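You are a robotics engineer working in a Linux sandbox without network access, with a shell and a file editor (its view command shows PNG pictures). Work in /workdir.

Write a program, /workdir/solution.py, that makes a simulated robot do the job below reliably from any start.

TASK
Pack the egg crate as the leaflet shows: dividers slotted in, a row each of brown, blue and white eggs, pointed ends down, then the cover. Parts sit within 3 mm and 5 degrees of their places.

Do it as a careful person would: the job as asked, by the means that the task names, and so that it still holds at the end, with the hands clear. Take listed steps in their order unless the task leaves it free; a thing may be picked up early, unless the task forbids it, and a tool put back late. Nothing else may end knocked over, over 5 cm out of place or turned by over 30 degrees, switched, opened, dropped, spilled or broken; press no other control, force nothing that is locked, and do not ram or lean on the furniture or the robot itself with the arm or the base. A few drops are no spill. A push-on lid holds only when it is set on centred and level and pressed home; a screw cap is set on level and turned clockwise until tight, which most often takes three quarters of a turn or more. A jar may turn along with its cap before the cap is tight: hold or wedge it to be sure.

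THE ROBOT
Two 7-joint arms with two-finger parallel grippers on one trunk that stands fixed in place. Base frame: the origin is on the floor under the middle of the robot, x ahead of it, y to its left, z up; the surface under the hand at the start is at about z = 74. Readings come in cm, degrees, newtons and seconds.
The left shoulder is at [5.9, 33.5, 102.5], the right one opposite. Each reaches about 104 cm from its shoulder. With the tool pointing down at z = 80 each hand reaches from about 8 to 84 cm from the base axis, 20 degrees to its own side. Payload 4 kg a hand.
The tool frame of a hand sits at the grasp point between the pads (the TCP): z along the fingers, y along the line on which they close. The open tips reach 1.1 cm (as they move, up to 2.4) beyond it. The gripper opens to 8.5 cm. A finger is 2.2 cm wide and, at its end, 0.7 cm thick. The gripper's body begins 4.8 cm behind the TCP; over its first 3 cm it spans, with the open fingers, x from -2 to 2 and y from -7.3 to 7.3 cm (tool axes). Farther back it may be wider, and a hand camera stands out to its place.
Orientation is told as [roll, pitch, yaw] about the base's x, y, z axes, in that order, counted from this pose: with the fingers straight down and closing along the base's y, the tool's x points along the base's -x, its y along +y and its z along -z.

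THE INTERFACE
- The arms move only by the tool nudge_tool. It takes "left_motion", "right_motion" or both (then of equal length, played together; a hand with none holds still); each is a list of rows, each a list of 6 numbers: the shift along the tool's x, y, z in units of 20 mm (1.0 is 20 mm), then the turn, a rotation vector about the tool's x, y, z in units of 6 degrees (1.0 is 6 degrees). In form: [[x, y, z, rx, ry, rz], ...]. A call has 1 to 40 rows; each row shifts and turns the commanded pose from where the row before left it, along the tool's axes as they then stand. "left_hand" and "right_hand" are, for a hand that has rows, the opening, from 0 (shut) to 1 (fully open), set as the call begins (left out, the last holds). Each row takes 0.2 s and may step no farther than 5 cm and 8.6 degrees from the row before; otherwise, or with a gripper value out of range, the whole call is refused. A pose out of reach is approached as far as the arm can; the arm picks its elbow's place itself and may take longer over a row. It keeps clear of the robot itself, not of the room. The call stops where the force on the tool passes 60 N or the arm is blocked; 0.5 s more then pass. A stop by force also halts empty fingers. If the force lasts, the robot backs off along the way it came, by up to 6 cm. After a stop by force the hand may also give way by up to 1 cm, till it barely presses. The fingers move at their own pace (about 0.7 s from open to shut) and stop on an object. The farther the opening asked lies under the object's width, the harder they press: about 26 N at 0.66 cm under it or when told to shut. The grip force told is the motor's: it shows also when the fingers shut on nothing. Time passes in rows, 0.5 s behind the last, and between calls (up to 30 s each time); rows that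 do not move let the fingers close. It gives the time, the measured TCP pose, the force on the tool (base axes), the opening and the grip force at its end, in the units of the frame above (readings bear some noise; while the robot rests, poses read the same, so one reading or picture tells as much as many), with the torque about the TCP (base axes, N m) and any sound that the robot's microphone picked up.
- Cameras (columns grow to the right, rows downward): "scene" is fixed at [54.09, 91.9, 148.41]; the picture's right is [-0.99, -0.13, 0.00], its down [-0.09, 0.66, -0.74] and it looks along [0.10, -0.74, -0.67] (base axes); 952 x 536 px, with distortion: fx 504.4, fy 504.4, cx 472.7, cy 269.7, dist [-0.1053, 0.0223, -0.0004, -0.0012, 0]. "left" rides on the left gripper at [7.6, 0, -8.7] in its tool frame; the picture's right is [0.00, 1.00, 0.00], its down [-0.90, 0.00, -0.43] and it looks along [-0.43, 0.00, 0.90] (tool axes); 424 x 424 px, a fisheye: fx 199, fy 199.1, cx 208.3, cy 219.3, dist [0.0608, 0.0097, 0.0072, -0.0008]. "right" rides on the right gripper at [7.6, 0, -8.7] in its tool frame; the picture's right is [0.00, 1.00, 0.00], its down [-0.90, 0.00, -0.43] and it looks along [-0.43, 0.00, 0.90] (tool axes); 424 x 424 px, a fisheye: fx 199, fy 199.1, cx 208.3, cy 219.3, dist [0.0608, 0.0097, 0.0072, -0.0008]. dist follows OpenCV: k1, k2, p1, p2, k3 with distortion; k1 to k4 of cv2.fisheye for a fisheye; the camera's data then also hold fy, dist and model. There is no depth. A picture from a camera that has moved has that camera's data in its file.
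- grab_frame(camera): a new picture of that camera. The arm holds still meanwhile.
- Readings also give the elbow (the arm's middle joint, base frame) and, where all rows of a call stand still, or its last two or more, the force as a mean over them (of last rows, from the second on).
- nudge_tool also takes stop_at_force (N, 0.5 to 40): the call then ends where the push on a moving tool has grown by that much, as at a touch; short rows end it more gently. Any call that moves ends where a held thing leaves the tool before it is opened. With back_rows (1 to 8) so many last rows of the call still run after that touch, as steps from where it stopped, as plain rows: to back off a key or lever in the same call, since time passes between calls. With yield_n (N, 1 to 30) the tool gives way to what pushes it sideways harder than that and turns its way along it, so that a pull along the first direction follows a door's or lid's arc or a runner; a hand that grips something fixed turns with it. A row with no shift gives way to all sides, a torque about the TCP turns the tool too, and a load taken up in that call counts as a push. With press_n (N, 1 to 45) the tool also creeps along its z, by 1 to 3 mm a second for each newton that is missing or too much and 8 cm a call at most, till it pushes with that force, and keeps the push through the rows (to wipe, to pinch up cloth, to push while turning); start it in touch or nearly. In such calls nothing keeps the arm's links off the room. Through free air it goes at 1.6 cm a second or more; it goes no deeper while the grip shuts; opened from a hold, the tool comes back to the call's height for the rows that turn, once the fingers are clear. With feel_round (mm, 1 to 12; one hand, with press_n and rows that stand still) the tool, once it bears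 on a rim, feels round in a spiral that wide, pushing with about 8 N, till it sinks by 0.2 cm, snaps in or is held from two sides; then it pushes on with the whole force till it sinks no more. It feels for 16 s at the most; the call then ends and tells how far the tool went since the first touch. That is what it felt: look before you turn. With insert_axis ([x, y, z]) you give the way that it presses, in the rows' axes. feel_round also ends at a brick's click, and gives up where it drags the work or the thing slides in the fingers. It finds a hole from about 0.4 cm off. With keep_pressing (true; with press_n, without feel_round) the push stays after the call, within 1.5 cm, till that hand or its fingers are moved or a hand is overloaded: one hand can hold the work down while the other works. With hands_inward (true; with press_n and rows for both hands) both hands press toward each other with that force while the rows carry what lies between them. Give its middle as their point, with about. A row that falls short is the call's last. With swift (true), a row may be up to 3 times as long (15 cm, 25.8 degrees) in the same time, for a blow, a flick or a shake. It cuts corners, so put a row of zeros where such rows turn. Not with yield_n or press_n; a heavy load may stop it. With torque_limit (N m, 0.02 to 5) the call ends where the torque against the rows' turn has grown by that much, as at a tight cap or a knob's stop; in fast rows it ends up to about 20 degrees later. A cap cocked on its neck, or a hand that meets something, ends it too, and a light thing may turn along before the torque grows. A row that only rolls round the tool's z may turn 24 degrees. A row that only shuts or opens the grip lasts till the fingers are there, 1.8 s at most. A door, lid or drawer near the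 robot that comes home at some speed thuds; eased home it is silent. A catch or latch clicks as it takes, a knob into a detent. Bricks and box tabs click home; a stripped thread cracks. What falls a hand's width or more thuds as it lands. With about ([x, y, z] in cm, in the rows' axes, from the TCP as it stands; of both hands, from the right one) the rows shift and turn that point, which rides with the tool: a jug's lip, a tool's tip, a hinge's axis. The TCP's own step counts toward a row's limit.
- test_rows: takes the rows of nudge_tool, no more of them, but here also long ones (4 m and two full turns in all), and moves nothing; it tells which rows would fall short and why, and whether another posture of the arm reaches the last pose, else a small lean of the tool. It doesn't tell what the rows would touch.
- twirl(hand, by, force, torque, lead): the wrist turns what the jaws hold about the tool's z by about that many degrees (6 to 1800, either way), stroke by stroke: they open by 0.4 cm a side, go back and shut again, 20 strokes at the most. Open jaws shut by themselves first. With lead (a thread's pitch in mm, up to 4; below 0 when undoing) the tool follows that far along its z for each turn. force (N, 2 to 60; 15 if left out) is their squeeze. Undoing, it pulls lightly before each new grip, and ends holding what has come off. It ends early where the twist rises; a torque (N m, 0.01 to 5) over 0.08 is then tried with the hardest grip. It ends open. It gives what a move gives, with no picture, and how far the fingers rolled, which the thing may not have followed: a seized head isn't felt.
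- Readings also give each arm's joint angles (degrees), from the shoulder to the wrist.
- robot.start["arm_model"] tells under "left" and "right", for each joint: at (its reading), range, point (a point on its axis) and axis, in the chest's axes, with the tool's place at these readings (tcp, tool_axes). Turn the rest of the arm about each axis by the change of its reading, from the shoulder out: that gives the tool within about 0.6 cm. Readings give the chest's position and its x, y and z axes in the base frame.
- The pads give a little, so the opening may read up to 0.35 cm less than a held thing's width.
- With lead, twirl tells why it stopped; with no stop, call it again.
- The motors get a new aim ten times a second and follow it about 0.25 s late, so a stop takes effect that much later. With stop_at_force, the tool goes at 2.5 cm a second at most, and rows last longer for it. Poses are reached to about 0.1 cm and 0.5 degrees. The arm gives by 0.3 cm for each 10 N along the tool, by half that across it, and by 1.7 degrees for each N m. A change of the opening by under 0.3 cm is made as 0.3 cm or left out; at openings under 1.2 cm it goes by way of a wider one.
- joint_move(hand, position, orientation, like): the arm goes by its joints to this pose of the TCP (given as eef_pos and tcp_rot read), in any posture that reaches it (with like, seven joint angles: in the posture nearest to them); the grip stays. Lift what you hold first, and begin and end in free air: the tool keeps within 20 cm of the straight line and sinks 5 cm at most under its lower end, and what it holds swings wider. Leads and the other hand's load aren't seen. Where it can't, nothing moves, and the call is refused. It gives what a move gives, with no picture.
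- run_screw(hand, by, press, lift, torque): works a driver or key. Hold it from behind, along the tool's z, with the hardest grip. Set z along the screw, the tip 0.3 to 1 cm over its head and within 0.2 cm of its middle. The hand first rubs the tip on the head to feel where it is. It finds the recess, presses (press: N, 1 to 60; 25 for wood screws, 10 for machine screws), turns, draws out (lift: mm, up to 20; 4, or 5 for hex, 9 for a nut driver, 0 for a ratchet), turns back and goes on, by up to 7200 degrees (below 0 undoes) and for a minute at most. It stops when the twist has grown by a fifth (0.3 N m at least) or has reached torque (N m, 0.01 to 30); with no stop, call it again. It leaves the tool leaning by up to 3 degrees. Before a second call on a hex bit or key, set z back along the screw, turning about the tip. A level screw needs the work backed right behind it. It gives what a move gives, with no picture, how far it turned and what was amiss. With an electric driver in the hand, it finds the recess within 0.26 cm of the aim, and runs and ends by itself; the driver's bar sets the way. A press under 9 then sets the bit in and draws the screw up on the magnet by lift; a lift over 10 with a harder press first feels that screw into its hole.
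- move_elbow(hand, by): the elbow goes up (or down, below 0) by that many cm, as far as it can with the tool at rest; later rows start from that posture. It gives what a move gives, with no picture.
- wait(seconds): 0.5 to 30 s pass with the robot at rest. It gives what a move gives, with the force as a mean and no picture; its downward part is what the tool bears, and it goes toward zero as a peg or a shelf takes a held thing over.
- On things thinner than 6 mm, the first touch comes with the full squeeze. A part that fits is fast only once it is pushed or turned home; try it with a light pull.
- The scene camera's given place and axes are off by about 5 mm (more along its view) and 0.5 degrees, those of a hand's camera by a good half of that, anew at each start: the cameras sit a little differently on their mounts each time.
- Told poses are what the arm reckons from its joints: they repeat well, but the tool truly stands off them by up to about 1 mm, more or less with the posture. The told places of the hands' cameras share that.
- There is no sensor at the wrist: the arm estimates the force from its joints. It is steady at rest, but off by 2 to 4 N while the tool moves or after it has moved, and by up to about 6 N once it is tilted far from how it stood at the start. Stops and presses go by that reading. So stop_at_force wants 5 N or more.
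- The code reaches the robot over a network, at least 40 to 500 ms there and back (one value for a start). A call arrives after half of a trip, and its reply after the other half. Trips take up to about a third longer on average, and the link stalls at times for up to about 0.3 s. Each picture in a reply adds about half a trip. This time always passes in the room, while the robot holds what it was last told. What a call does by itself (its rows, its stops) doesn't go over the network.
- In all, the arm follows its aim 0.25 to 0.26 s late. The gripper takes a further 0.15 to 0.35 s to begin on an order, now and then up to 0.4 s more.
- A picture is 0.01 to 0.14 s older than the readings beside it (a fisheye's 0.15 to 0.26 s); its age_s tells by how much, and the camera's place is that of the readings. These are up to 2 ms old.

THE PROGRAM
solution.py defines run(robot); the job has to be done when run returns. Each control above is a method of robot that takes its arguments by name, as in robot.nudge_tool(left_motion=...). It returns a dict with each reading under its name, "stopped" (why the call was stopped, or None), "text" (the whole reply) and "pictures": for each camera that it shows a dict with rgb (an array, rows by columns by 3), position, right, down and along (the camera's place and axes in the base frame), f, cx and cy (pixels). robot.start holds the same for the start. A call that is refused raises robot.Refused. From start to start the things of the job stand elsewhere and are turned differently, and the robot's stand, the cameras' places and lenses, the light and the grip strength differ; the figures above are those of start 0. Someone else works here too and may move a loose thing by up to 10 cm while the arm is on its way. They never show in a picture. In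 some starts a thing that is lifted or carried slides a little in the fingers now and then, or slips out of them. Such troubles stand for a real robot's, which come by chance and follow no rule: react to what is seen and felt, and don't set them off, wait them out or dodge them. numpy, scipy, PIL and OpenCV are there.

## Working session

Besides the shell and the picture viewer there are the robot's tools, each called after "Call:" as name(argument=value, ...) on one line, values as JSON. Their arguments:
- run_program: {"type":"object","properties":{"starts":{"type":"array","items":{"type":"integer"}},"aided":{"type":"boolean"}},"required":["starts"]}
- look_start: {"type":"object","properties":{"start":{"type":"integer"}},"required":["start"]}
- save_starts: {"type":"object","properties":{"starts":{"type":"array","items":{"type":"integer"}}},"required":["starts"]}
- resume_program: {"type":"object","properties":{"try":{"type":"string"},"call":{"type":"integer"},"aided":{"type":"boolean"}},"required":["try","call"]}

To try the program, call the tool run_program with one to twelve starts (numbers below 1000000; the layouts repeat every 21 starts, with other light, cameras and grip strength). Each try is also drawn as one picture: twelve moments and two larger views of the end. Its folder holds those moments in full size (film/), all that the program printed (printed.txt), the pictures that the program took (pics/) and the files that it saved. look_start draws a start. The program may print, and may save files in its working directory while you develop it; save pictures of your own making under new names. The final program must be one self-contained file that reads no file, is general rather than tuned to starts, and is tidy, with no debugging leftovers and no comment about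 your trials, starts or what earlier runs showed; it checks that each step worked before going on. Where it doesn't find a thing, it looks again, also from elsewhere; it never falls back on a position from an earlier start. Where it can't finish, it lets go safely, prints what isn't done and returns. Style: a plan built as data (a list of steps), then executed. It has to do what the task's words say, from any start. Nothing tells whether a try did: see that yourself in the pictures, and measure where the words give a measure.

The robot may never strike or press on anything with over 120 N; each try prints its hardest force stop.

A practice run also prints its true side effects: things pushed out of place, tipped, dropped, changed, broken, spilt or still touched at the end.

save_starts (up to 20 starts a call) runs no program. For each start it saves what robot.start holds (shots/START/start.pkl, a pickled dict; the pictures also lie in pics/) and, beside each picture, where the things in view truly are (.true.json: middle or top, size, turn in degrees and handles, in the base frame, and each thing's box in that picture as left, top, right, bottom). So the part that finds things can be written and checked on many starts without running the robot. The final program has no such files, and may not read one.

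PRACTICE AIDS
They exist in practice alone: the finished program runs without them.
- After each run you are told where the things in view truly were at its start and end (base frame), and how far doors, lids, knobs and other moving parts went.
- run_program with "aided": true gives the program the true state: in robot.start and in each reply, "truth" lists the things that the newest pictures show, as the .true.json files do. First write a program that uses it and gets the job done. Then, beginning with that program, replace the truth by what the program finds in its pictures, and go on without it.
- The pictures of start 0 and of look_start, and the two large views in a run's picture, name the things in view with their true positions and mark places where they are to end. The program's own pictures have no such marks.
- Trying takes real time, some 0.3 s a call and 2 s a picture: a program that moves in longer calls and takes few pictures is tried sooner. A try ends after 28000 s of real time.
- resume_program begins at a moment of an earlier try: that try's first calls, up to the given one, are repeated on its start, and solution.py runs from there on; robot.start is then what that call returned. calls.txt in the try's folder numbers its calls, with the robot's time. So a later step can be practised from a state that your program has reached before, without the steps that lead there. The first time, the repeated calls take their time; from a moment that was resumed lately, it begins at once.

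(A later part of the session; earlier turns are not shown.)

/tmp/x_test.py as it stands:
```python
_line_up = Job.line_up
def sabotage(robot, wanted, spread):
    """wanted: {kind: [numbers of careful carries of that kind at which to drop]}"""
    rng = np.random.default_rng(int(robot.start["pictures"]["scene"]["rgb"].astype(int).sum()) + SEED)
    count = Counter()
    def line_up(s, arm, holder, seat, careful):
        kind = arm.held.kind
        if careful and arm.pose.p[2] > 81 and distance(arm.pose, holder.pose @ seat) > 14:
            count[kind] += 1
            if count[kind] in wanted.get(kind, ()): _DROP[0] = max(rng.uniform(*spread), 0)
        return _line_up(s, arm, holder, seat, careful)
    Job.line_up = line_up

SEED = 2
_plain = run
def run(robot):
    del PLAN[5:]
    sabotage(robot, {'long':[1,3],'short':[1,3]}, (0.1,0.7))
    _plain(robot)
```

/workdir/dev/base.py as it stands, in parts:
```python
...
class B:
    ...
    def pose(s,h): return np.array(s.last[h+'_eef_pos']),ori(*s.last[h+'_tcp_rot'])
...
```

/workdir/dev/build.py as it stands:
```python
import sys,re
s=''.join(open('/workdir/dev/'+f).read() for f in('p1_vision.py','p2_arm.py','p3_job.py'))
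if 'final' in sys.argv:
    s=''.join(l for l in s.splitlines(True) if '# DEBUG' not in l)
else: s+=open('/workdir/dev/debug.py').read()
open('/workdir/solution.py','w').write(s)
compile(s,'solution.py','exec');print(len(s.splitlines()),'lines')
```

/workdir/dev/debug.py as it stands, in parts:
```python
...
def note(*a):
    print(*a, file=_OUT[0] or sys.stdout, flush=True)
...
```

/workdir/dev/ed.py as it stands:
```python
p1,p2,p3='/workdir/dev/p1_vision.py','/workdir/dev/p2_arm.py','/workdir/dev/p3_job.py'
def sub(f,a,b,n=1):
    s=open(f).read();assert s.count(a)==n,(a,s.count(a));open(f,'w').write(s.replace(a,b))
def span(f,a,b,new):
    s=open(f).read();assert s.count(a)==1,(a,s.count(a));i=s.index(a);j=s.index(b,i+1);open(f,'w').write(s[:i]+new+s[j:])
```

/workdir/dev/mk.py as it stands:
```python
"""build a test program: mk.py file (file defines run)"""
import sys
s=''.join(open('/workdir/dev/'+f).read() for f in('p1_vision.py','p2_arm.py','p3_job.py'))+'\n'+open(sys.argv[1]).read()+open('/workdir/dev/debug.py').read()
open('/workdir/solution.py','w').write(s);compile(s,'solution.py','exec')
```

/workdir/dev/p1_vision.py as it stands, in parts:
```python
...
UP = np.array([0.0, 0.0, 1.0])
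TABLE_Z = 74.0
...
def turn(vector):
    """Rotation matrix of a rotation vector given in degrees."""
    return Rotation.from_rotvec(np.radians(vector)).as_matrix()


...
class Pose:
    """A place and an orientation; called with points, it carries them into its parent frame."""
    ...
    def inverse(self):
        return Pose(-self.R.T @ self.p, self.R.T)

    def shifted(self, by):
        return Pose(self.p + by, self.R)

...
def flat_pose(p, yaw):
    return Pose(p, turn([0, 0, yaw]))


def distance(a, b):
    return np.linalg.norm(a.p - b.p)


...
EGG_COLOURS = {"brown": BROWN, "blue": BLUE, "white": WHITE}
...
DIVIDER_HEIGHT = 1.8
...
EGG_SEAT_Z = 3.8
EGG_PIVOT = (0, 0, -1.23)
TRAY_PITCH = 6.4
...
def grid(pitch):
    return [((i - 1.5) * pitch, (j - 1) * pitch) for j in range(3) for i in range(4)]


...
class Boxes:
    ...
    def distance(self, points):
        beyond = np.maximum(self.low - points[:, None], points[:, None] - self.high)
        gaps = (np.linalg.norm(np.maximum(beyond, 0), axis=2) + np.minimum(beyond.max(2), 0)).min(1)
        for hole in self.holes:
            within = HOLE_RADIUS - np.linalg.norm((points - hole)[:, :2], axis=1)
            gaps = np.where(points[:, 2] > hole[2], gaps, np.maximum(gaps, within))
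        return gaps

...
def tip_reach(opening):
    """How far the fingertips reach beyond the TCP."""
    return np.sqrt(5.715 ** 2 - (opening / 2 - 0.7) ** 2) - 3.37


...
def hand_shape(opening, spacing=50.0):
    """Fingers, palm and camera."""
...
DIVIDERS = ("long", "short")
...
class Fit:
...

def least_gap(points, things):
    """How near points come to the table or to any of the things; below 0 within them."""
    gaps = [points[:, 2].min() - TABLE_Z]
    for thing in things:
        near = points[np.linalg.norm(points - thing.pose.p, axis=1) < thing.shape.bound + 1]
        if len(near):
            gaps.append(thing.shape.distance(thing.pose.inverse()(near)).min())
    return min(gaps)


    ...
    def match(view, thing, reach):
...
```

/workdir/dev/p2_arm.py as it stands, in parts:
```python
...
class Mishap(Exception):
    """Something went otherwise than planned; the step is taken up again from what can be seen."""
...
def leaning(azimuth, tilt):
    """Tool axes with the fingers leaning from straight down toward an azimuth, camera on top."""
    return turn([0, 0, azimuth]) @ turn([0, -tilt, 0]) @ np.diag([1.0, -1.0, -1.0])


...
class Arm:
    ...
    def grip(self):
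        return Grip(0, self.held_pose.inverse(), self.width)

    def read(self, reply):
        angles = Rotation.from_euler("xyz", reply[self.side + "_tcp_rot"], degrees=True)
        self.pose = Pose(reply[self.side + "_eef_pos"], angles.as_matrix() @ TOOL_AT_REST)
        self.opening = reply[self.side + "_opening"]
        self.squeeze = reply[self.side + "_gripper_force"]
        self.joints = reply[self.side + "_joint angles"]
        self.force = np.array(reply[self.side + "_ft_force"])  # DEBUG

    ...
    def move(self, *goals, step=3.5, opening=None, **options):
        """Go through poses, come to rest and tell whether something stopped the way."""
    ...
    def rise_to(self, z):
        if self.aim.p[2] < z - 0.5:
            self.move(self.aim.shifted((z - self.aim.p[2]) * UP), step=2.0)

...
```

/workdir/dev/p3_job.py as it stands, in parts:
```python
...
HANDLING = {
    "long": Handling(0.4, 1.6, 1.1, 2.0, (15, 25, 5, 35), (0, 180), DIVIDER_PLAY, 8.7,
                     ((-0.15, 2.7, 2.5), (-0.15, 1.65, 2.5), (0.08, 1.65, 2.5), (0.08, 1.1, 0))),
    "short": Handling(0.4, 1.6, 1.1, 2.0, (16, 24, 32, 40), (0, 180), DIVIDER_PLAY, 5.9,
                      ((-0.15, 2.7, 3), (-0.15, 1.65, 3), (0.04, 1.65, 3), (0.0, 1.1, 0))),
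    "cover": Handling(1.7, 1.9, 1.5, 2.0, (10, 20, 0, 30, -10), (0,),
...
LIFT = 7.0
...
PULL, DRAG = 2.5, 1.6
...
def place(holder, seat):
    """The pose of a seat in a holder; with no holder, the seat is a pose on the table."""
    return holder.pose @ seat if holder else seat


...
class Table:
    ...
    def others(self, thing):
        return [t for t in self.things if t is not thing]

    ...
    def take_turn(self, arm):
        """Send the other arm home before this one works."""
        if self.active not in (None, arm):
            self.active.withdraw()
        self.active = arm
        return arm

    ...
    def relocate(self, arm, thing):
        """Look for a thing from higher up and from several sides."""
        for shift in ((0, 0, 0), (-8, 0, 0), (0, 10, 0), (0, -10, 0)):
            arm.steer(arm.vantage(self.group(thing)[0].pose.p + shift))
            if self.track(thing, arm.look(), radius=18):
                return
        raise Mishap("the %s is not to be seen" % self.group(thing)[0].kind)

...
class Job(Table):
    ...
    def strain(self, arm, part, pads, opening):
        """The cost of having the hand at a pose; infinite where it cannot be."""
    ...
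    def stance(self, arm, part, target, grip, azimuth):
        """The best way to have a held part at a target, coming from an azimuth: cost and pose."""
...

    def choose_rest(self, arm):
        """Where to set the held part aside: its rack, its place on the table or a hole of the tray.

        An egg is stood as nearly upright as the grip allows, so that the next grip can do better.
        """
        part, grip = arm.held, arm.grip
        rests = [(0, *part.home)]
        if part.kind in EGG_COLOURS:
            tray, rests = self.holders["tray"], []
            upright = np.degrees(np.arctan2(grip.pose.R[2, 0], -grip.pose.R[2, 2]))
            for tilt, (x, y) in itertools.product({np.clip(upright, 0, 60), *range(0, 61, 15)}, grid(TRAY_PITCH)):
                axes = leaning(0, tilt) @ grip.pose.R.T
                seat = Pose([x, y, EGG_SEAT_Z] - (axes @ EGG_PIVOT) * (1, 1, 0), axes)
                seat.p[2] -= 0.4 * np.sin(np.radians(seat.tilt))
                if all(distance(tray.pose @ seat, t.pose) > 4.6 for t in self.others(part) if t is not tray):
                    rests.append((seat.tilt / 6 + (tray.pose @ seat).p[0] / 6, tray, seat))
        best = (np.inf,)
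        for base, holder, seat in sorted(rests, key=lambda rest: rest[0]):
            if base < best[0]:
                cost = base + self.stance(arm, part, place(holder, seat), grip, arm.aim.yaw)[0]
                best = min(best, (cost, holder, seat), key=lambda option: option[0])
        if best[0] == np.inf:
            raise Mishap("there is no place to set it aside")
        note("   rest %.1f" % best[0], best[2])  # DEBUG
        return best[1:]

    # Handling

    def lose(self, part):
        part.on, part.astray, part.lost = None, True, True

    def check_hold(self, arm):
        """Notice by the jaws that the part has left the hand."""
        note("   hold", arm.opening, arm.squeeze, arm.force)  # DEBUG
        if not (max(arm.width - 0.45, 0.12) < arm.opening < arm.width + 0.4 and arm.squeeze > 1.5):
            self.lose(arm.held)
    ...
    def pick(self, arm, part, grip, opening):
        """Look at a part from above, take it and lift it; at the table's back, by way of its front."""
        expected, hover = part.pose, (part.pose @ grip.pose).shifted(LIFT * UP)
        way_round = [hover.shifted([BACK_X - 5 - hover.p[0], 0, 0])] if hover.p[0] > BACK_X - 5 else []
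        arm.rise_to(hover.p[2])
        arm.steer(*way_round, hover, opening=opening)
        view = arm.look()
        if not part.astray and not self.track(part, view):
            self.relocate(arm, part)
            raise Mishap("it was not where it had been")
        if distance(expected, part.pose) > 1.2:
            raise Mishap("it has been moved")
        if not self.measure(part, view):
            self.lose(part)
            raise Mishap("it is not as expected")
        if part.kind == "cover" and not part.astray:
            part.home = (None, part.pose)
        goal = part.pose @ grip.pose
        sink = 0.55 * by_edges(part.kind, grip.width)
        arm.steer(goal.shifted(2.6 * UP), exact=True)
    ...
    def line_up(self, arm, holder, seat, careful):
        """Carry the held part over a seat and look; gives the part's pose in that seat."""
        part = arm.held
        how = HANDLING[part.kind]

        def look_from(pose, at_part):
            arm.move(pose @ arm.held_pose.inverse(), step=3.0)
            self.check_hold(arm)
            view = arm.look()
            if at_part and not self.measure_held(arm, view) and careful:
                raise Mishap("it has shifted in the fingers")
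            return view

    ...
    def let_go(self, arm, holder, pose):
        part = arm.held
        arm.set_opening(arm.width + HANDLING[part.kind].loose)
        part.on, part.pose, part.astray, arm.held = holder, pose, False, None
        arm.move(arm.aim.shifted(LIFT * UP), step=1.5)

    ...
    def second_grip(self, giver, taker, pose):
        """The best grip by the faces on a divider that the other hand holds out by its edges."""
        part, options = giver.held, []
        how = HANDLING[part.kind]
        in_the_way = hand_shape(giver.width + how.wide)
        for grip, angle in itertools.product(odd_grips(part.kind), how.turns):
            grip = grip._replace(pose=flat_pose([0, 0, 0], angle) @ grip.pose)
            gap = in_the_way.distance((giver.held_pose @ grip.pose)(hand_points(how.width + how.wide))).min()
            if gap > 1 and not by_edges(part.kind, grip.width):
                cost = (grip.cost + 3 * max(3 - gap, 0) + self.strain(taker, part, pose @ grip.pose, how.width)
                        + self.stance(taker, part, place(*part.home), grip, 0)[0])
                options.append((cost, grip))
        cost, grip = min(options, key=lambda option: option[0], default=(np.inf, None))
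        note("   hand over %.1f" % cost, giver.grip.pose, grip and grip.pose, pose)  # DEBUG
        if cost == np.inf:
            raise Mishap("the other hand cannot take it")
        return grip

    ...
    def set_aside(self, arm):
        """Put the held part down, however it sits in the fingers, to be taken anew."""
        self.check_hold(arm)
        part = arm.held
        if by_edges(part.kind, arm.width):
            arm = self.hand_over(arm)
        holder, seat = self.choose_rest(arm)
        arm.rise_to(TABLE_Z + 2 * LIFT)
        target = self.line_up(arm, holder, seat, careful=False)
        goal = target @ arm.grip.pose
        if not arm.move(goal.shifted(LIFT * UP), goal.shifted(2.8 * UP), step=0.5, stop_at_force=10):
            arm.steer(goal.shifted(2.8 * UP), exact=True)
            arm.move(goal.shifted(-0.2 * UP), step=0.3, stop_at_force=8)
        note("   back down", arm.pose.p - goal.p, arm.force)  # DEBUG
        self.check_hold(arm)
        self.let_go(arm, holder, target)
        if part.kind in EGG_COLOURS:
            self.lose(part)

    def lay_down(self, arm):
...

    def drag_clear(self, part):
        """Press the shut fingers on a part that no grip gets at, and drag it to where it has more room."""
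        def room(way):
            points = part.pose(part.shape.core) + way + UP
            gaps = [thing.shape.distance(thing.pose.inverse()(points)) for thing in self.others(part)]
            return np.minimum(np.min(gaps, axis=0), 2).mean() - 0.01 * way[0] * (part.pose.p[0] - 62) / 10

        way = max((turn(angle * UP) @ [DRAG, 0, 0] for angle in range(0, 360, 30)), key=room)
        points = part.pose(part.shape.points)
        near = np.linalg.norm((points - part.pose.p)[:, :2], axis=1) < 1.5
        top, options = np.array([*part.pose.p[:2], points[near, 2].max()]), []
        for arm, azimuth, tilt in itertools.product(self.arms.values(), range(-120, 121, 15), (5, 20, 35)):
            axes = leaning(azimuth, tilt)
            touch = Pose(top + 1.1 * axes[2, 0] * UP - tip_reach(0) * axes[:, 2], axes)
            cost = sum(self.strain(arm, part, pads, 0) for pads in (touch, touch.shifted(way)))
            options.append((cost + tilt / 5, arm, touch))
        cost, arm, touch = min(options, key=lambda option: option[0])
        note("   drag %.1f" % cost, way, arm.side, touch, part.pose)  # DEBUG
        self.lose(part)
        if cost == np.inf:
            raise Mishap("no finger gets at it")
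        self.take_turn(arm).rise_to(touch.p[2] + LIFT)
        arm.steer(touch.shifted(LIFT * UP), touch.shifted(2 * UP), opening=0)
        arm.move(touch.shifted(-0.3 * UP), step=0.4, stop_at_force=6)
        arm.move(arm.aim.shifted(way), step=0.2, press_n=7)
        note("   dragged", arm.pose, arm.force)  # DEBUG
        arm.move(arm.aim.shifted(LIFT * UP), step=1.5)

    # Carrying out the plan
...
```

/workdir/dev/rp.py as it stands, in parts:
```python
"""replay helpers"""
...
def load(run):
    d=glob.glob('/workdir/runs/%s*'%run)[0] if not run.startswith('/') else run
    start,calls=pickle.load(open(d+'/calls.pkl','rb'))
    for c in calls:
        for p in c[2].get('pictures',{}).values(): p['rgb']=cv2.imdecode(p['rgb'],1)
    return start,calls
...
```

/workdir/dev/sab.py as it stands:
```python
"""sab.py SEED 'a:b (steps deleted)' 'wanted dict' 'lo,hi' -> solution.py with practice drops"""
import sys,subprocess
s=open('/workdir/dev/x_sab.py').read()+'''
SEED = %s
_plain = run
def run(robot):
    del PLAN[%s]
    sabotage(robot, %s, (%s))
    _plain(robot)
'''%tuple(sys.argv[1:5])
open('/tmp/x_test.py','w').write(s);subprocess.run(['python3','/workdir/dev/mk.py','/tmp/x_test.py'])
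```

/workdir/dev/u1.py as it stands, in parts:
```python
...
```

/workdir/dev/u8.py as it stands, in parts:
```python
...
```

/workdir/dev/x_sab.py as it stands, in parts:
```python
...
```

View /tmp/m.png

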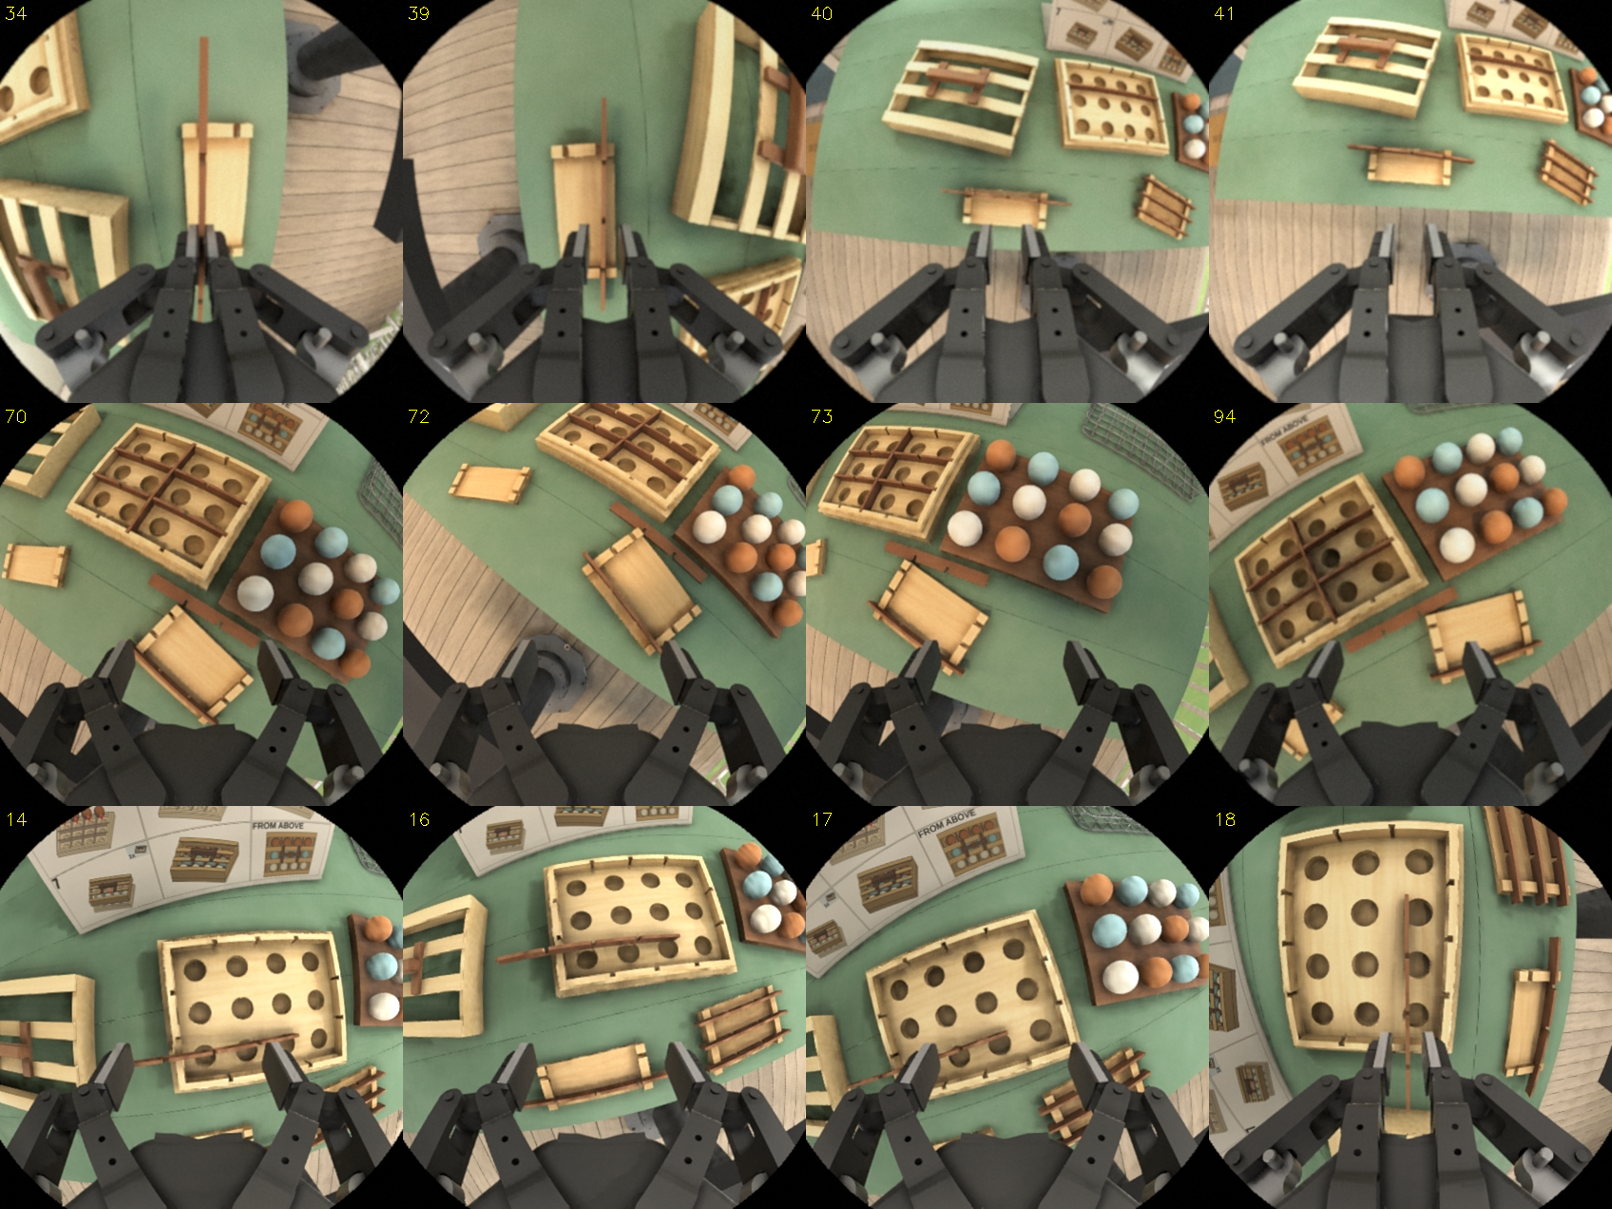

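```bash
cd /workdir; python3 - <<'EOF'
import sys;sys.path.insert(0,'dev')
from ed import *
sub('/workdir/dev/rp.py',"glob.glob('/workdir/runs/%s*'%run)[0]","sorted(glob.glob('/workdir/runs/%s*'%run))[0]")
span(p3,'''    def choose_rest(self, arm):''','''    # Handling
''','''    def divider_rests(self, part):
        """Where a divider can stand, as (cost, holder, seat): in its rack, or on the barest bit of table."""
        def room(spot):
            return least_gap(spot(part.shape.core), self.others(part), table=False)

        spots = [flat_pose([x, y, TABLE_Z + DIVIDER_HEIGHT / 2], -90)
                 for x, y in itertools.product((50, 53, 56, 59), range(-30, 31, 5))]
        spot = max(spots, key=lambda spot: min(room(spot), 3) - abs(spot.p[1]) / 100 + spot.p[0] / 100)
        return [(0, *part.home), (6, None, spot)]

    def egg_rests(self, egg, grip):
        """The free holes of the tray, with the egg as nearly upright as the grip allows, or less so."""
        tray, rests = self.holders["tray"], []
        upright = np.degrees(np.arctan2(grip.pose.R[2, 0], -grip.pose.R[2, 2]))
        for tilt, (x, y) in itertools.product({np.clip(upright, 0, 60), *range(0, 61, 15)}, grid(TRAY_PITCH)):
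            axes = leaning(0, tilt) @ grip.pose.R.T
            seat = Pose([x, y, EGG_SEAT_Z] - (axes @ EGG_PIVOT) * (1, 1, 0), axes)
            seat.p[2] -= 0.4 * np.sin(np.radians(seat.tilt))
            if all(distance(tray.pose @ seat, t.pose) > 4.6 for t in self.others(egg) if t is not tray):
                rests.append((seat.tilt / 6 + (tray.pose @ seat).p[0] / 6, tray, seat))
        return rests

    def best_rest(self, arm, part, grip, rests):
        """The cost, holder and seat of the best of some places at which to set a part aside."""
        best = (np.inf, None, None)
        for base, holder, seat in sorted(rests, key=lambda rest: rest[0]):
            if base < best[0]:
                cost = base + self.stance(arm, part, place(holder, seat), grip, arm.aim.yaw)[0]
                best = min(best, (cost, holder, seat), key=lambda option: option[0])
        return best

    def choose_rest(self, arm):
        """Where to set the held part aside, so that the next grip can do better."""
        part = arm.held
        rests = (self.egg_rests(part, arm.grip) if part.kind in EGG_COLOURS else
                 self.divider_rests(part) if part.kind in DIVIDERS else [(0, *part.home)])
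        cost, holder, seat = self.best_rest(arm, part, arm.grip, rests)
        note("   rest %.1f" % cost, seat)  # DEBUG
        if cost == np.inf:
            raise Mishap("there is no place to set it aside")
        return holder, seat

''')
sub(p1,'''def least_gap(points, things):
    """How near points come to the table or to any of the things; below 0 within them."""
    gaps = [points[:, 2].min() - TABLE_Z]
    for thing in things:
        near = points[np.linalg.norm(points - thing.pose.p, axis=1) < thing.shape.bound + 1]
        if len(near):
            gaps.append(thing.shape.distance(thing.pose.inverse()(near)).min())
    return min(gaps)
''','''def clearances(points, things, far=3.0):
    """How far each point is from the nearest of the things, up to far; below 0 within one."""
    gaps = np.full(len(points), far)
    for thing in things:
        near = np.linalg.norm(points - thing.pose.p, axis=1) < thing.shape.bound + far
        if near.any():
            gaps[near] = np.minimum(gaps[near], thing.shape.distance(thing.pose.inverse()(points[near])))
    return gaps


def least_gap(points, things):
    """How near points come to the table or to any of the things, up to 1 cm."""
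    return min(points[:, 2].min() - TABLE_Z, clearances(points, things, 1.0).min())
''')
sub(p3,'''        def room(spot):
            return least_gap(spot(part.shape.core), self.others(part), table=False)

''','''        def merit(spot):
            x, y, _ = spot.p
            return clearances(spot(part.shape.core), self.others(part)).min() + (x - abs(y)) / 100

''')
sub(p3,'''        spot = max(spots, key=lambda spot: min(room(spot), 3) - abs(spot.p[1]) / 100 + spot.p[0] / 100)
        return [(0, *part.home), (6, None, spot)]''','''        return [(0, *part.home), (6, None, max(spots, key=merit))]''')
sub(p3,'''        how = HANDLING[part.kind]
        in_the_way = hand_shape(giver.width + how.wide)''','''        how, rests = HANDLING[part.kind], self.divider_rests(part)
        in_the_way = hand_shape(giver.width + how.wide)''')
sub(p3,'''                        + self.stance(taker, part, place(*part.home), grip, 0)[0])''','''                        + self.best_rest(taker, part, grip, rests)[0])''')
sub(p3,'''        self.let_go(arm, holder, target)
        if part.kind in EGG_COLOURS:
            self.lose(part)
''','''        back_home = (holder, seat) == part.home and arm.pose.p[2] - goal.p[2] < 0.25
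        self.let_go(arm, holder, target)
        if not back_home:
            self.lose(part)
''')
sub(p3,'''            self.relocate(arm, part)
            raise Mishap("it was not where it had been")''','''            self.relocate(arm, part)
            if distance(expected, part.pose) < 0.5:
                self.lose(part)
            raise Mishap("it was not where it had been")''')
span(p3,'''    def drag_clear(self, part):''','''        self.take_turn(arm).rise_to(touch.p[2] + LIFT)''','''    def choose_drag(self, part):
        """The shift that gives a part most room, and the arm and pose with which to press on it."""
        def gaps(way):
            return clearances(part.pose(part.shape.core) + way + UP, self.others(part), 2.0)

        def merit(way):
            return gaps(way).mean() - way[0] * (part.pose.p[0] - 62) / 1000

        ways = [turn((part.pose.yaw + angle) * UP) @ [DRAG, 0, 0] for angle in range(0, 360, 30)]
        if part.kind in DIVIDERS:
            ways += [4 * way for way in ways if all(gaps(n * way).min() > 0.3 for n in range(1, 5))]
        points = part.pose(part.shape.points)
        near = np.linalg.norm((points - part.pose.p)[:, :2], axis=1) < 1.5
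        top = np.array([*part.pose.p[:2], points[near, 2].max()])
        for way in sorted(ways, key=merit, reverse=True):
            options = []
            for arm, azimuth, tilt in itertools.product(self.arms.values(), range(-120, 121, 15), (5, 20, 35)):
                axes = leaning(azimuth, tilt)
                touch = Pose(top + 1.1 * axes[2, 0] * UP - tip_reach(0) * axes[:, 2], axes)
                cost = sum(self.strain(arm, part, pads, 0) for pads in (touch, touch.shifted(way)))
                options.append((cost + tilt / 5, arm, touch))
            cost, arm, touch = min(options, key=lambda option: option[0])
            note("   drag %.1f" % cost, way, arm.side, touch, part.pose)  # DEBUG
            if cost < np.inf:
                return way, arm, touch
        raise Mishap("no finger gets at it")

    def drag_clear(self, part):
        """Press the shut fingers on a part that no grip gets at, and drag it to where it has more room."""
        self.lose(part)
        way, arm, touch = self.choose_drag(part)
''')
sub(p3,'arm.move(arm.aim.shifted(way), step=0.2, press_n=7)','arm.move(arm.aim.shifted(way), step=0.2, press_n=7)')
sub(p3,'''        note("   dragged", arm.pose, arm.force)  # DEBUG
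''','''        note("   dragged", arm.pose, arm.force)  # DEBUG
        part.pose = part.pose.shifted(way)
''')
EOF
python3 dev/build.py; grep -n "least_gap" dev/p*.py | grep -v old
```

```text
1903 lines
dev/p1_vision.py:708:def least_gap(points, things):
dev/p1_vision.py:777:            gap = least_gap(part.pose(part.shape.points), scene)
dev/p3_job.py:396:        gap = least_gap(pads(hand_points(opening)), self.others(part))
```

```bash
cd /workdir/dev; python3 u8.py | head -3; cd ..; python3 dev/sab.py 2 "5:" "{'long':[1,3],'short':[1,3]}" "0.1,0.7"
```

```text
0.23 5 left 9.5 5.5 True <73.88 6.12 79.61 y-30.1 t165.0> gap 0.05 fine 0.05 3.0s
0.23 9 left 10.5 5.5 False <74.04 6.01 79.61 y-30.0 t171.0> gap 0.14 fine 0.13 6.1s
0.23 14 left 10.5 5.5 False <73.90 6.08 79.61 y-30.1 t166.0> gap 0.07 fine 0.07 6.7s
```

Call:
run_program(starts=[1,11,18,5,13,20])

```text
start 1: the program ran to its end; ended at 792 s after 424 calls; force stops 0; side effects: none; picture: runs/027_start1/film.png
truly, at the start (base frame, cm): egg crate middle [72.5, 17.6, 75.7], turned -93.0 degrees; long divider middle [50.4, 41.5, 75.7], turned -74.0 degrees; long divider middle [53.7, 42.4, 75.7], turned -74.0 degrees; short divider middle [47.8, 1.2, 75.7], turned -101.0 degrees; short divider middle [51.2, 0.6, 75.7], turned -101.0 degrees; short divider middle [54.5, -0.1, 75.7], turned -101.0 degrees; white egg middle [70.3, -23.7, 77.4], turned -88.0 degrees; white egg middle [63.2, -4.7, 77.4], turned -88.0 degrees; white egg middle [76.4, -17.1, 77.4], turned -88.0 degrees; white egg middle [69.8, -10.9, 77.4], turned -88.0 degrees; blue egg middle [63.6, -17.5, 77.4], turned -88.0 degrees; blue egg middle [76.7, -23.5, 77.4], turned -88.0 degrees; blue egg middle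 [69.6, -4.5, 77.4], turned -88.0 degrees; blue egg middle [76.2, -10.7, 77.4], turned -88.0 degrees; brown egg middle [70.0, -17.3, 77.4], turned -88.0 degrees; brown egg middle [63.4, -11.1, 77.4], turned -88.0 degrees
truly, at the end (base frame, cm): egg crate middle [72.7, 17.5, 75.7], turned -93.0 degrees; long divider middle [69.9, 17.7, 76.5], turned -93.0 degrees; long divider middle [75.5, 17.3, 76.5], turned 87.0 degrees; short divider middle [73.1, 23.1, 76.5], turned -3.0 degrees; short divider middle [72.7, 17.5, 76.5], turned 177.0 degrees; short divider middle [72.4, 11.9, 76.5], turned -3.0 degrees; white egg middle [70.3, -23.7, 77.4], turned -88.0 degrees; white egg middle [63.2, -4.7, 77.4], turned -88.0 degrees; white egg middle [76.4, -17.1, 77.4], turned -88.0 degrees; white egg middle [69.8, -10.9, 77.4], turned -88.0 degrees; blue egg middle [63.6, -17.5, 77.4], turned -88.0 degrees; blue egg middle [76.7, -23.5, 77.4], turned -88.0 degrees; blue egg middle [69.6, -4.5, 77.4], turned -88.0 degrees; blue egg middle [76.2, -10.7, 77.4], turned -88.0 degrees; brown egg middle [70.0, -17.3, 77.4], turned -88.0 degrees; brown egg middle [63.4, -11.1, 77.4], turned -88.0 degrees

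start 11: the program ran to its end; ended at 1281 s after 527 calls; force stops 0; side effects: none; picture: runs/027_start11/film.png
truly, at the start (base frame, cm): egg crate middle [73.0, 12.7, 75.7], turned -86.0 degrees; long divider middle [48.2, 35.3, 75.7], turned -92.0 degrees; long divider middle [51.6, 35.2, 75.7], turned -92.0 degrees; short divider middle [48.3, 0.1, 75.7], turned -109.0 degrees; short divider middle [51.5, -1.0, 75.7], turned -109.0 degrees; short divider middle [54.7, -2.1, 75.7], turned -109.0 degrees; white egg middle [70.6, -28.6, 77.4], turned -95.0 degrees; white egg middle [66.0, -8.9, 77.4], turned -95.0 degrees; white egg middle [77.5, -22.8, 77.4], turned -95.0 degrees; white egg middle [71.8, -15.8, 77.4], turned -95.0 degrees; blue egg middle [64.8, -21.6, 77.4], turned -95.0 degrees; blue egg middle [76.9, -29.2, 77.4], turned -95.0 degrees; blue egg middle [72.4, -9.5, 77.4], turned -95.0 degrees; blue egg middle [78.1, -16.4, 77.4], turned -95.0 degrees; brown egg middle [71.2, -22.2, 77.4], turned -95.0 degrees; brown egg middle [65.4, -15.3, 77.4], turned -95.0 degrees
truly, at the end (base frame, cm): egg crate middle [73.0, 12.7, 75.7], turned -86.0 degrees; long divider middle [75.8, 12.9, 76.5], turned -86.0 degrees; long divider middle [66.7, 2.9, 78.3], turned 155.0 degrees; short divider middle [48.3, 0.1, 75.7], turned -109.0 degrees; short divider middle [51.5, -1.0, 75.7], turned -109.0 degrees; short divider middle [54.7, -2.1, 75.7], turned -109.0 degrees; white egg middle [70.6, -28.6, 77.4], turned -95.0 degrees; white egg middle [66.0, -8.9, 77.4], turned -95.0 degrees; white egg middle [77.5, -22.8, 77.4], turned -95.0 degrees; white egg middle [71.8, -15.8, 77.4], turned -95.0 degrees; blue egg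 middle [64.8, -21.6, 77.4], turned -95.0 degrees; blue egg middle [76.9, -29.2, 77.4], turned -95.0 degrees; blue egg middle [72.4, -9.5, 77.4], turned -95.0 degrees; blue egg middle [78.1, -16.4, 77.4], turned -95.0 degrees; brown egg middle [71.2, -22.2, 77.4], turned -95.0 degrees; brown egg middle [65.4, -15.3, 77.4], turned -95.0 degrees
Not done: near long divider, middle short divider, right short divider, left short divider

start 18: the program ran to its end; ended at 832 s after 431 calls; force stops 0; side effects: none; picture: runs/027_start18/film.png
truly, at the start (base frame, cm): egg crate middle [73.9, 14.5, 75.7], turned -89.0 degrees; long divider middle [51.3, 25.6, 75.7], turned -70.0 degrees; long divider middle [54.5, 26.7, 75.7], turned -70.0 degrees; short divider middle [49.7, -4.9, 75.7], turned -106.0 degrees; short divider middle [53.0, -5.8, 75.7], turned -106.0 degrees; short divider middle [56.3, -6.7, 75.7], turned -106.0 degrees; white egg middle [71.3, -27.1, 77.4], turned -91.0 degrees; white egg middle [65.4, -7.7, 77.4], turned -91.0 degrees; white egg middle [77.9, -20.8, 77.4], turned -91.0 degrees; white egg middle [71.6, -14.3, 77.4], turned -91.0 degrees; blue egg middle [65.1, -20.5, 77.4], turned -91.0 degrees; blue egg middle [77.7, -27.2, 77.4], turned -91.0 degrees; blue egg middle [71.8, -7.9, 77.4], turned -91.0 degrees; blue egg middle [78.0, -14.4, 77.4], turned -91.0 degrees; brown egg middle [71.5, -20.7, 77.4], turned -91.0 degrees; brown egg middle [65.2, -14.1, 77.4], turned -91.0 degrees
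truly, at the end (base frame, cm): egg crate middle [71.0, 14.6, 75.7], turned -89.0 degrees; long divider middle [68.2, 14.5, 76.5], turned -89.0 degrees; long divider middle [73.8, 14.6, 76.5], turned 91.0 degrees; short divider middle [70.9, 20.2, 76.5], turned 1.0 degrees; short divider middle [71.0, 14.6, 76.5], turned -179.0 degrees; short divider middle [71.1, 9.0, 76.5], turned -179.0 degrees; white egg middle [71.3, -27.1, 77.4], turned -91.0 degrees; white egg middle [65.4, -7.7, 77.4], turned -91.0 degrees; white egg middle [77.9, -20.8, 77.4], turned -91.0 degrees; white egg middle [71.6, -14.3, 77.4], turned -91.0 degrees; blue egg middle [65.1, -20.5, 77.4], turned -91.0 degrees; blue egg middle [77.7, -27.2, 77.4], turned -91.0 degrees; blue egg middle [71.8, -7.9, 77.4], turned -91.0 degrees; blue egg middle [78.0, -14.4, 77.4], turned -91.0 degrees; brown egg middle [71.5, -20.7, 77.4], turned -91.0 degrees; brown egg middle [65.2, -14.1, 77.4], turned -91.0 degrees

start 5: the program ran to its end; ended at 632 s after 375 calls; force stops 0; side effects: none; picture: runs/027_start5/film.png
truly, at the start (base frame, cm): egg crate middle [70.5, 15.6, 75.7], turned -82.0 degrees; long divider middle [48.3, 40.1, 75.7], turned -72.0 degrees; long divider middle [51.6, 41.2, 75.7], turned -72.0 degrees; short divider middle [46.5, -7.5, 75.7], turned -97.0 degrees; short divider middle [49.9, -7.9, 75.7], turned -97.0 degrees; short divider middle [53.3, -8.3, 75.7], turned -97.0 degrees; white egg middle [69.3, -26.3, 77.4], turned -94.0 degrees; white egg middle [64.0, -6.7, 77.4], turned -94.0 degrees; white egg middle [76.0, -20.3, 77.4], turned -94.0 degrees; white egg middle [70.0, -13.5, 77.4], turned -94.0 degrees; blue egg middle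 [63.3, -19.5, 77.4], turned -94.0 degrees; blue egg middle [75.6, -26.7, 77.4], turned -94.0 degrees; blue egg middle [70.4, -7.1, 77.4], turned -94.0 degrees; blue egg middle [76.4, -13.9, 77.4], turned -94.0 degrees; brown egg middle [69.6, -19.9, 77.4], turned -94.0 degrees; brown egg middle [63.7, -13.1, 77.4], turned -94.0 degrees
truly, at the end (base frame, cm): egg crate middle [70.7, 15.6, 75.7], turned -82.0 degrees; long divider middle [67.9, 15.2, 76.5], turned 98.0 degrees; long divider middle [73.5, 16.0, 76.5], turned -82.0 degrees; short divider middle [69.9, 21.1, 76.5], turned 8.0 degrees; short divider middle [70.7, 15.6, 76.5], turned -172.0 degrees; short divider middle [71.5, 10.0, 76.5], turned 8.0 degrees; white egg middle [69.3, -26.3, 77.4], turned -94.0 degrees; white egg middle [64.0, -6.7, 77.4], turned -94.0 degrees; white egg middle [76.0, -20.3, 77.4], turned -94.0 degrees; white egg middle [70.0, -13.5, 77.4], turned -94.0 degrees; blue egg middle [63.3, -19.5, 77.4], turned -94.0 degrees; blue egg middle [75.6, -26.7, 77.4], turned -94.0 degrees; blue egg middle [70.4, -7.1, 77.4], turned -94.0 degrees; blue egg middle [76.4, -13.9, 77.4], turned -94.0 degrees; brown egg middle [69.6, -19.9, 77.4], turned -94.0 degrees; brown egg middle [63.7, -13.1, 77.4], turned -94.0 degrees

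start 13: the program ran to its end; ended at 854 s after 438 calls; force stops 0; side effects: none; picture: runs/027_start13/film.png
truly, at the start (base frame, cm): egg crate middle [68.8, 16.4, 75.7], turned -81.0 degrees; long divider middle [47.3, 40.4, 75.7], turned -99.0 degrees; long divider middle [50.6, 39.8, 75.7], turned -99.0 degrees; short divider middle [48.9, -9.9, 75.7], turned -85.0 degrees; short divider middle [52.3, -9.6, 75.7], turned -85.0 degrees; short divider middle [55.7, -9.3, 75.7], turned -85.0 degrees; white egg middle [69.8, -27.4, 77.4], turned -94.0 degrees; white egg middle [64.7, -7.8, 77.4], turned -94.0 degrees; white egg middle [76.6, -21.4, 77.4], turned -94.0 degrees; white egg middle [70.7, -14.6, 77.4], turned -94.0 degrees; blue egg middle [63.9, -20.6, 77.4], turned -94.0 degrees; blue egg middle [76.2, -27.8, 77.4], turned -94.0 degrees; blue egg middle [71.1, -8.2, 77.4], turned -94.0 degrees; blue egg middle [77.1, -15.0, 77.4], turned -94.0 degrees; brown egg middle [70.3, -21.0, 77.4], turned -94.0 degrees; brown egg middle [64.3, -14.2, 77.4], turned -94.0 degrees
truly, at the end (base frame, cm): egg crate middle [68.7, 16.3, 75.7], turned -81.0 degrees; long divider middle [71.5, 16.8, 76.5], turned 99.0 degrees; long divider middle [66.0, 15.9, 76.5], turned 99.0 degrees; short divider middle [69.7, 10.8, 76.5], turned -171.0 degrees; short divider middle [68.7, 16.3, 76.5], turned -171.0 degrees; short divider middle [67.8, 21.8, 76.5], turned 9.0 degrees; white egg middle [69.8, -27.4, 77.4], turned -94.0 degrees; white egg middle [64.7, -7.8, 77.4], turned -94.0 degrees; white egg middle [76.6, -21.4, 77.4], turned -94.0 degrees; white egg middle [70.7, -14.6, 77.4], turned -94.0 degrees; blue egg middle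 [63.9, -20.6, 77.4], turned -94.0 degrees; blue egg middle [76.2, -27.8, 77.4], turned -94.0 degrees; blue egg middle [71.1, -8.2, 77.4], turned -94.0 degrees; blue egg middle [77.1, -15.0, 77.4], turned -94.0 degrees; brown egg middle [70.3, -21.0, 77.4], turned -94.0 degrees; brown egg middle [64.3, -14.2, 77.4], turned -94.0 degrees

start 20: the program ran to its end; ended at 664 s after 366 calls; force stops 0; side effects: none; picture: runs/027_start20/film.png
truly, at the start (base frame, cm): egg crate middle [72.3, 15.7, 75.7], turned -101.0 degrees; long divider middle [49.0, 41.7, 75.7], turned -87.0 degrees; long divider middle [52.4, 41.9, 75.7], turned -87.0 degrees; short divider middle [46.6, -7.3, 75.7], turned -93.0 degrees; short divider middle [50.0, -7.5, 75.7], turned -93.0 degrees; short divider middle [53.4, -7.7, 75.7], turned -93.0 degrees; white egg middle [69.3, -29.5, 77.4], turned -103.0 degrees; white egg middle [67.3, -9.4, 77.4], turned -103.0 degrees; white egg middle [76.9, -24.7, 77.4], turned -103.0 degrees; white egg middle [72.1, -17.1, 77.4], turned -103.0 degrees; blue egg middle [64.4, -21.9, 77.4], turned -103.0 degrees; blue egg middle [75.5, -31.0, 77.4], turned -103.0 degrees; blue egg middle [73.5, -10.8, 77.4], turned -103.0 degrees; blue egg middle [78.3, -18.5, 77.4], turned -103.0 degrees; brown egg middle [70.7, -23.3, 77.4], turned -103.0 degrees; brown egg middle [65.9, -15.6, 77.4], turned -103.0 degrees
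truly, at the end (base frame, cm): egg crate middle [66.8, 15.8, 75.7], turned -102.0 degrees; long divider middle [64.1, 16.4, 76.5], turned -102.0 degrees; long divider middle [69.6, 15.2, 76.5], turned -102.0 degrees; short divider middle [68.0, 21.3, 76.5], turned -12.0 degrees; short divider middle [66.8, 15.8, 76.5], turned 168.0 degrees; short divider middle [65.7, 10.3, 76.5], turned -12.0 degrees; white egg middle [69.3, -29.5, 77.4], turned -103.0 degrees; white egg middle [67.3, -9.4, 77.4], turned -103.0 degrees; white egg middle [76.9, -24.7, 77.4], turned -103.0 degrees; white egg middle [72.1, -17.1, 77.4], turned -103.0 degrees; blue egg middle [64.4, -21.9, 77.4], turned -103.0 degrees; blue egg middle [75.5, -31.0, 77.4], turned -103.0 degrees; blue egg middle [73.5, -10.8, 77.4], turned -103.0 degrees; blue egg middle [78.3, -18.5, 77.4], turned -103.0 degrees; brown egg middle [70.7, -23.3, 77.4], turned -103.0 degrees; brown egg middle [65.9, -15.6, 77.4], turned -103.0 degrees
```

```bash
cd /workdir; ls runs | tail -7 | tr '\n' ' '; echo; echo == 11; grep "PRINT\|!!\|option\|recognise\|hand over\|rest \|back down\|drag\|overhang\|taker" runs/027_start11/notes.txt | sed 's/\[ *-\?0\.[0-9 .-]*\]$//' | cut -c1-150 | tail -n +14 | head -70
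```

```text
026_start6 027_start1 027_start11 027_start13 027_start18 027_start20 027_start5 
== 11
   option 6.43 left turn 180 grip 0.0 <-0.60 -0.00 1.73 y0.0 t165.0> (2.0, True) <48.14 34.70 77.44 y87.4 t165.0>
   overhang in rack 0.02
   overhang -0.13
   option 6.25 left turn 180 grip 0.0 <-0.60 -0.00 1.73 y0.0 t165.0> (2.0, True) <51.60 34.67 77.44 y87.2 t165.0>
   overhang in rack -0.03
   !! dropped on purpose at <57.68 30.39 84.70 y29.6 t165.2>
PRINT near long divider: it is not in the hand
   recognise long evidence 0.62 <53.58 33.48 75.78 y63.3 t172.0> score 0.56 <53.44 33.79 75.39 y62.5 t89.5> 
   option 18.17 right turn 0 grip 5.8 <-4.17 -2.58 0.00 y-30.0 t90.0> (3.4000000000000004, False) <51.61 30.33 78.34 y62.7 t155.3>
   hand over 8.8 <-4.13 -2.03 0.00 y-30.0 t90.0> <8.84 0.00 1.76 y0.0 t150.0> <67.60 3.09 95.00 y-25.0 t0.0>
   taker 0.4 [-0.7  2.7  0.4] 
   !! joint move from [5.7, 8.5, 34.4, 117.8, 151.5, -35.6, -132.1]
   !! joint move to [-64.5, 12.9, -47.1, 116.1, 1.9, 31.2, 18.6]
   rest 1.0 <0.00 1.70 1.70 y0.0 t0.0>
PRINT near long divider: it could not be lined up with its seat
   rest 1.0 <0.00 1.70 1.70 y0.0 t0.0>
PRINT near long divider: it could not be lined up with its seat
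   rest 1.0 <0.00 1.70 1.70 y0.0 t0.0>
PRINT near long divider: it could not be lined up with its seat
   rest 1.0 <0.00 1.70 1.70 y0.0 t0.0>
PRINT near long divider: it could not be lined up with its seat
   rest 1.0 <0.00 1.70 1.70 y0.0 t0.0>
PRINT near long divider: it could not be lined up with its seat
   rest 1.0 <0.00 1.70 1.70 y0.0 t0.0>
PRINT near long divider: it could not be lined up with its seat
   rest 1.0 <0.00 1.70 1.70 y0.0 t0.0>
PRINT near long divider: it could not be lined up with its seat
   rest 1.0 <0.00 1.70 1.70 y0.0 t0.0>
PRINT near long divider: it could not be lined up with its seat
   rest 1.0 <0.00 1.70 1.70 y0.0 t0.0>
PRINT near long divider: it could not be lined up with its seat
   rest 1.0 <0.00 1.70 1.70 y0.0 t0.0>
PRINT near long divider: it could not be lined up with its seat
   rest 1.0 <0.00 1.70 1.70 y0.0 t0.0>
PRINT near long divider: it could not be lined up with its seat
   rest 1.0 <0.00 1.70 1.70 y0.0 t0.0>
PRINT near long divider: it could not be lined up with its seat
   rest 1.0 <0.00 1.70 1.70 y0.0 t0.0>
PRINT near long divider: it could not be lined up with its seat
   rest 1.0 <0.00 1.70 1.70 y0.0 t0.0>
PRINT near long divider: it could not be lined up with its seat
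   rest 1.0 <0.00 1.70 1.70 y0.0 t0.0>
PRINT near long divider: it could not be lined up with its seat
   rest 1.0 <0.00 1.70 1.70 y0.0 t0.0>
PRINT near long divider: it could not be lined up with its seat
   rest 1.0 <0.00 1.70 1.70 y0.0 t0.0>
PRINT near long divider: it could not be lined up with its seat
PRINT Stopped: gave up on the near long divider
   rest 1.0 <0.00 1.70 1.70 y0.0 t0.0>
   !! call 523 t=1270.9 stopped: stopped in row 9 (left hand): the force on the tool changed by as much as was asked; the commanded pose now lies on t
PRINT Not done: near long divider, middle short divider, right short divider, left short divider
```

```bash
cd /workdir; python3 - <<'EOF'
import glob,re,numpy as np
for f in sorted(glob.glob('/workdir/runs/02[67]*/notes.txt')):
    last={};L=open(f).read().split('\n')
    for i,l in enumerate(L):
        m=re.match(r'\s+agree ([a-z ]+) <(\S+) (\S+) \S+ y(\S+) \S+> ([\d.]+)/(\d+) bare ([\d.]+)',l)
        if m and float(m[5])-2*float(m[7])>0.7:
            p=np.array([float(m[2]),float(m[3])]);k=m[1]
            if k in last and np.linalg.norm(p-last[k][0])>1.5:
                pic=lambda j:[x.strip() for x in L[:j] if 'picture' in x][-1]
                print(f.split('/')[-2],k,np.round(p-last[k][0],1),'between',pic(last[k][1]),pic(i),[x.strip()[:60] for x in L[last[k][1]:i] if '!!' in x or 'STEP' in x])
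            last[k]=(p,i)
EOF
for s in 1 18 5 13 20; do echo == $s; grep "PRINT" runs/027_start$s/notes.txt | cut -c7-90 | uniq -c | grep -v "not in the hand"; done
```

```text
026_start1 crate [-2.5 -3.7] between [picture 0 left call 6] [picture 2 right call 11] []
026_start18 crate [ 3.8 -3.4] between [picture 6 right call 19] [picture 11 left call 31] []
026_start18 crate [-2.4 -0.1] between [picture 20 left call 49] [picture 21 left call 56] []
026_start18 crate [-2.2 -0.1] between [picture 48 left call 153] [picture 49 left call 160] []
027_start18 crate [-3.1  0.1] between [picture 4 right call 15] [picture 5 right call 17] []
027_start20 crate [-5.6 -0. ] between [picture 9 left call 27] [picture 11 left call 31] []
== 1
      1 left short divider: it is not as expected
      1 The crate is packed.
== 18
      1 The crate is packed.
== 5
      1 middle short divider: it does not go into its seat
      1 The crate is packed.
== 13
      1 far long divider: it is not as expected
      1 The crate is packed.
== 20
      1 The crate is packed.
```

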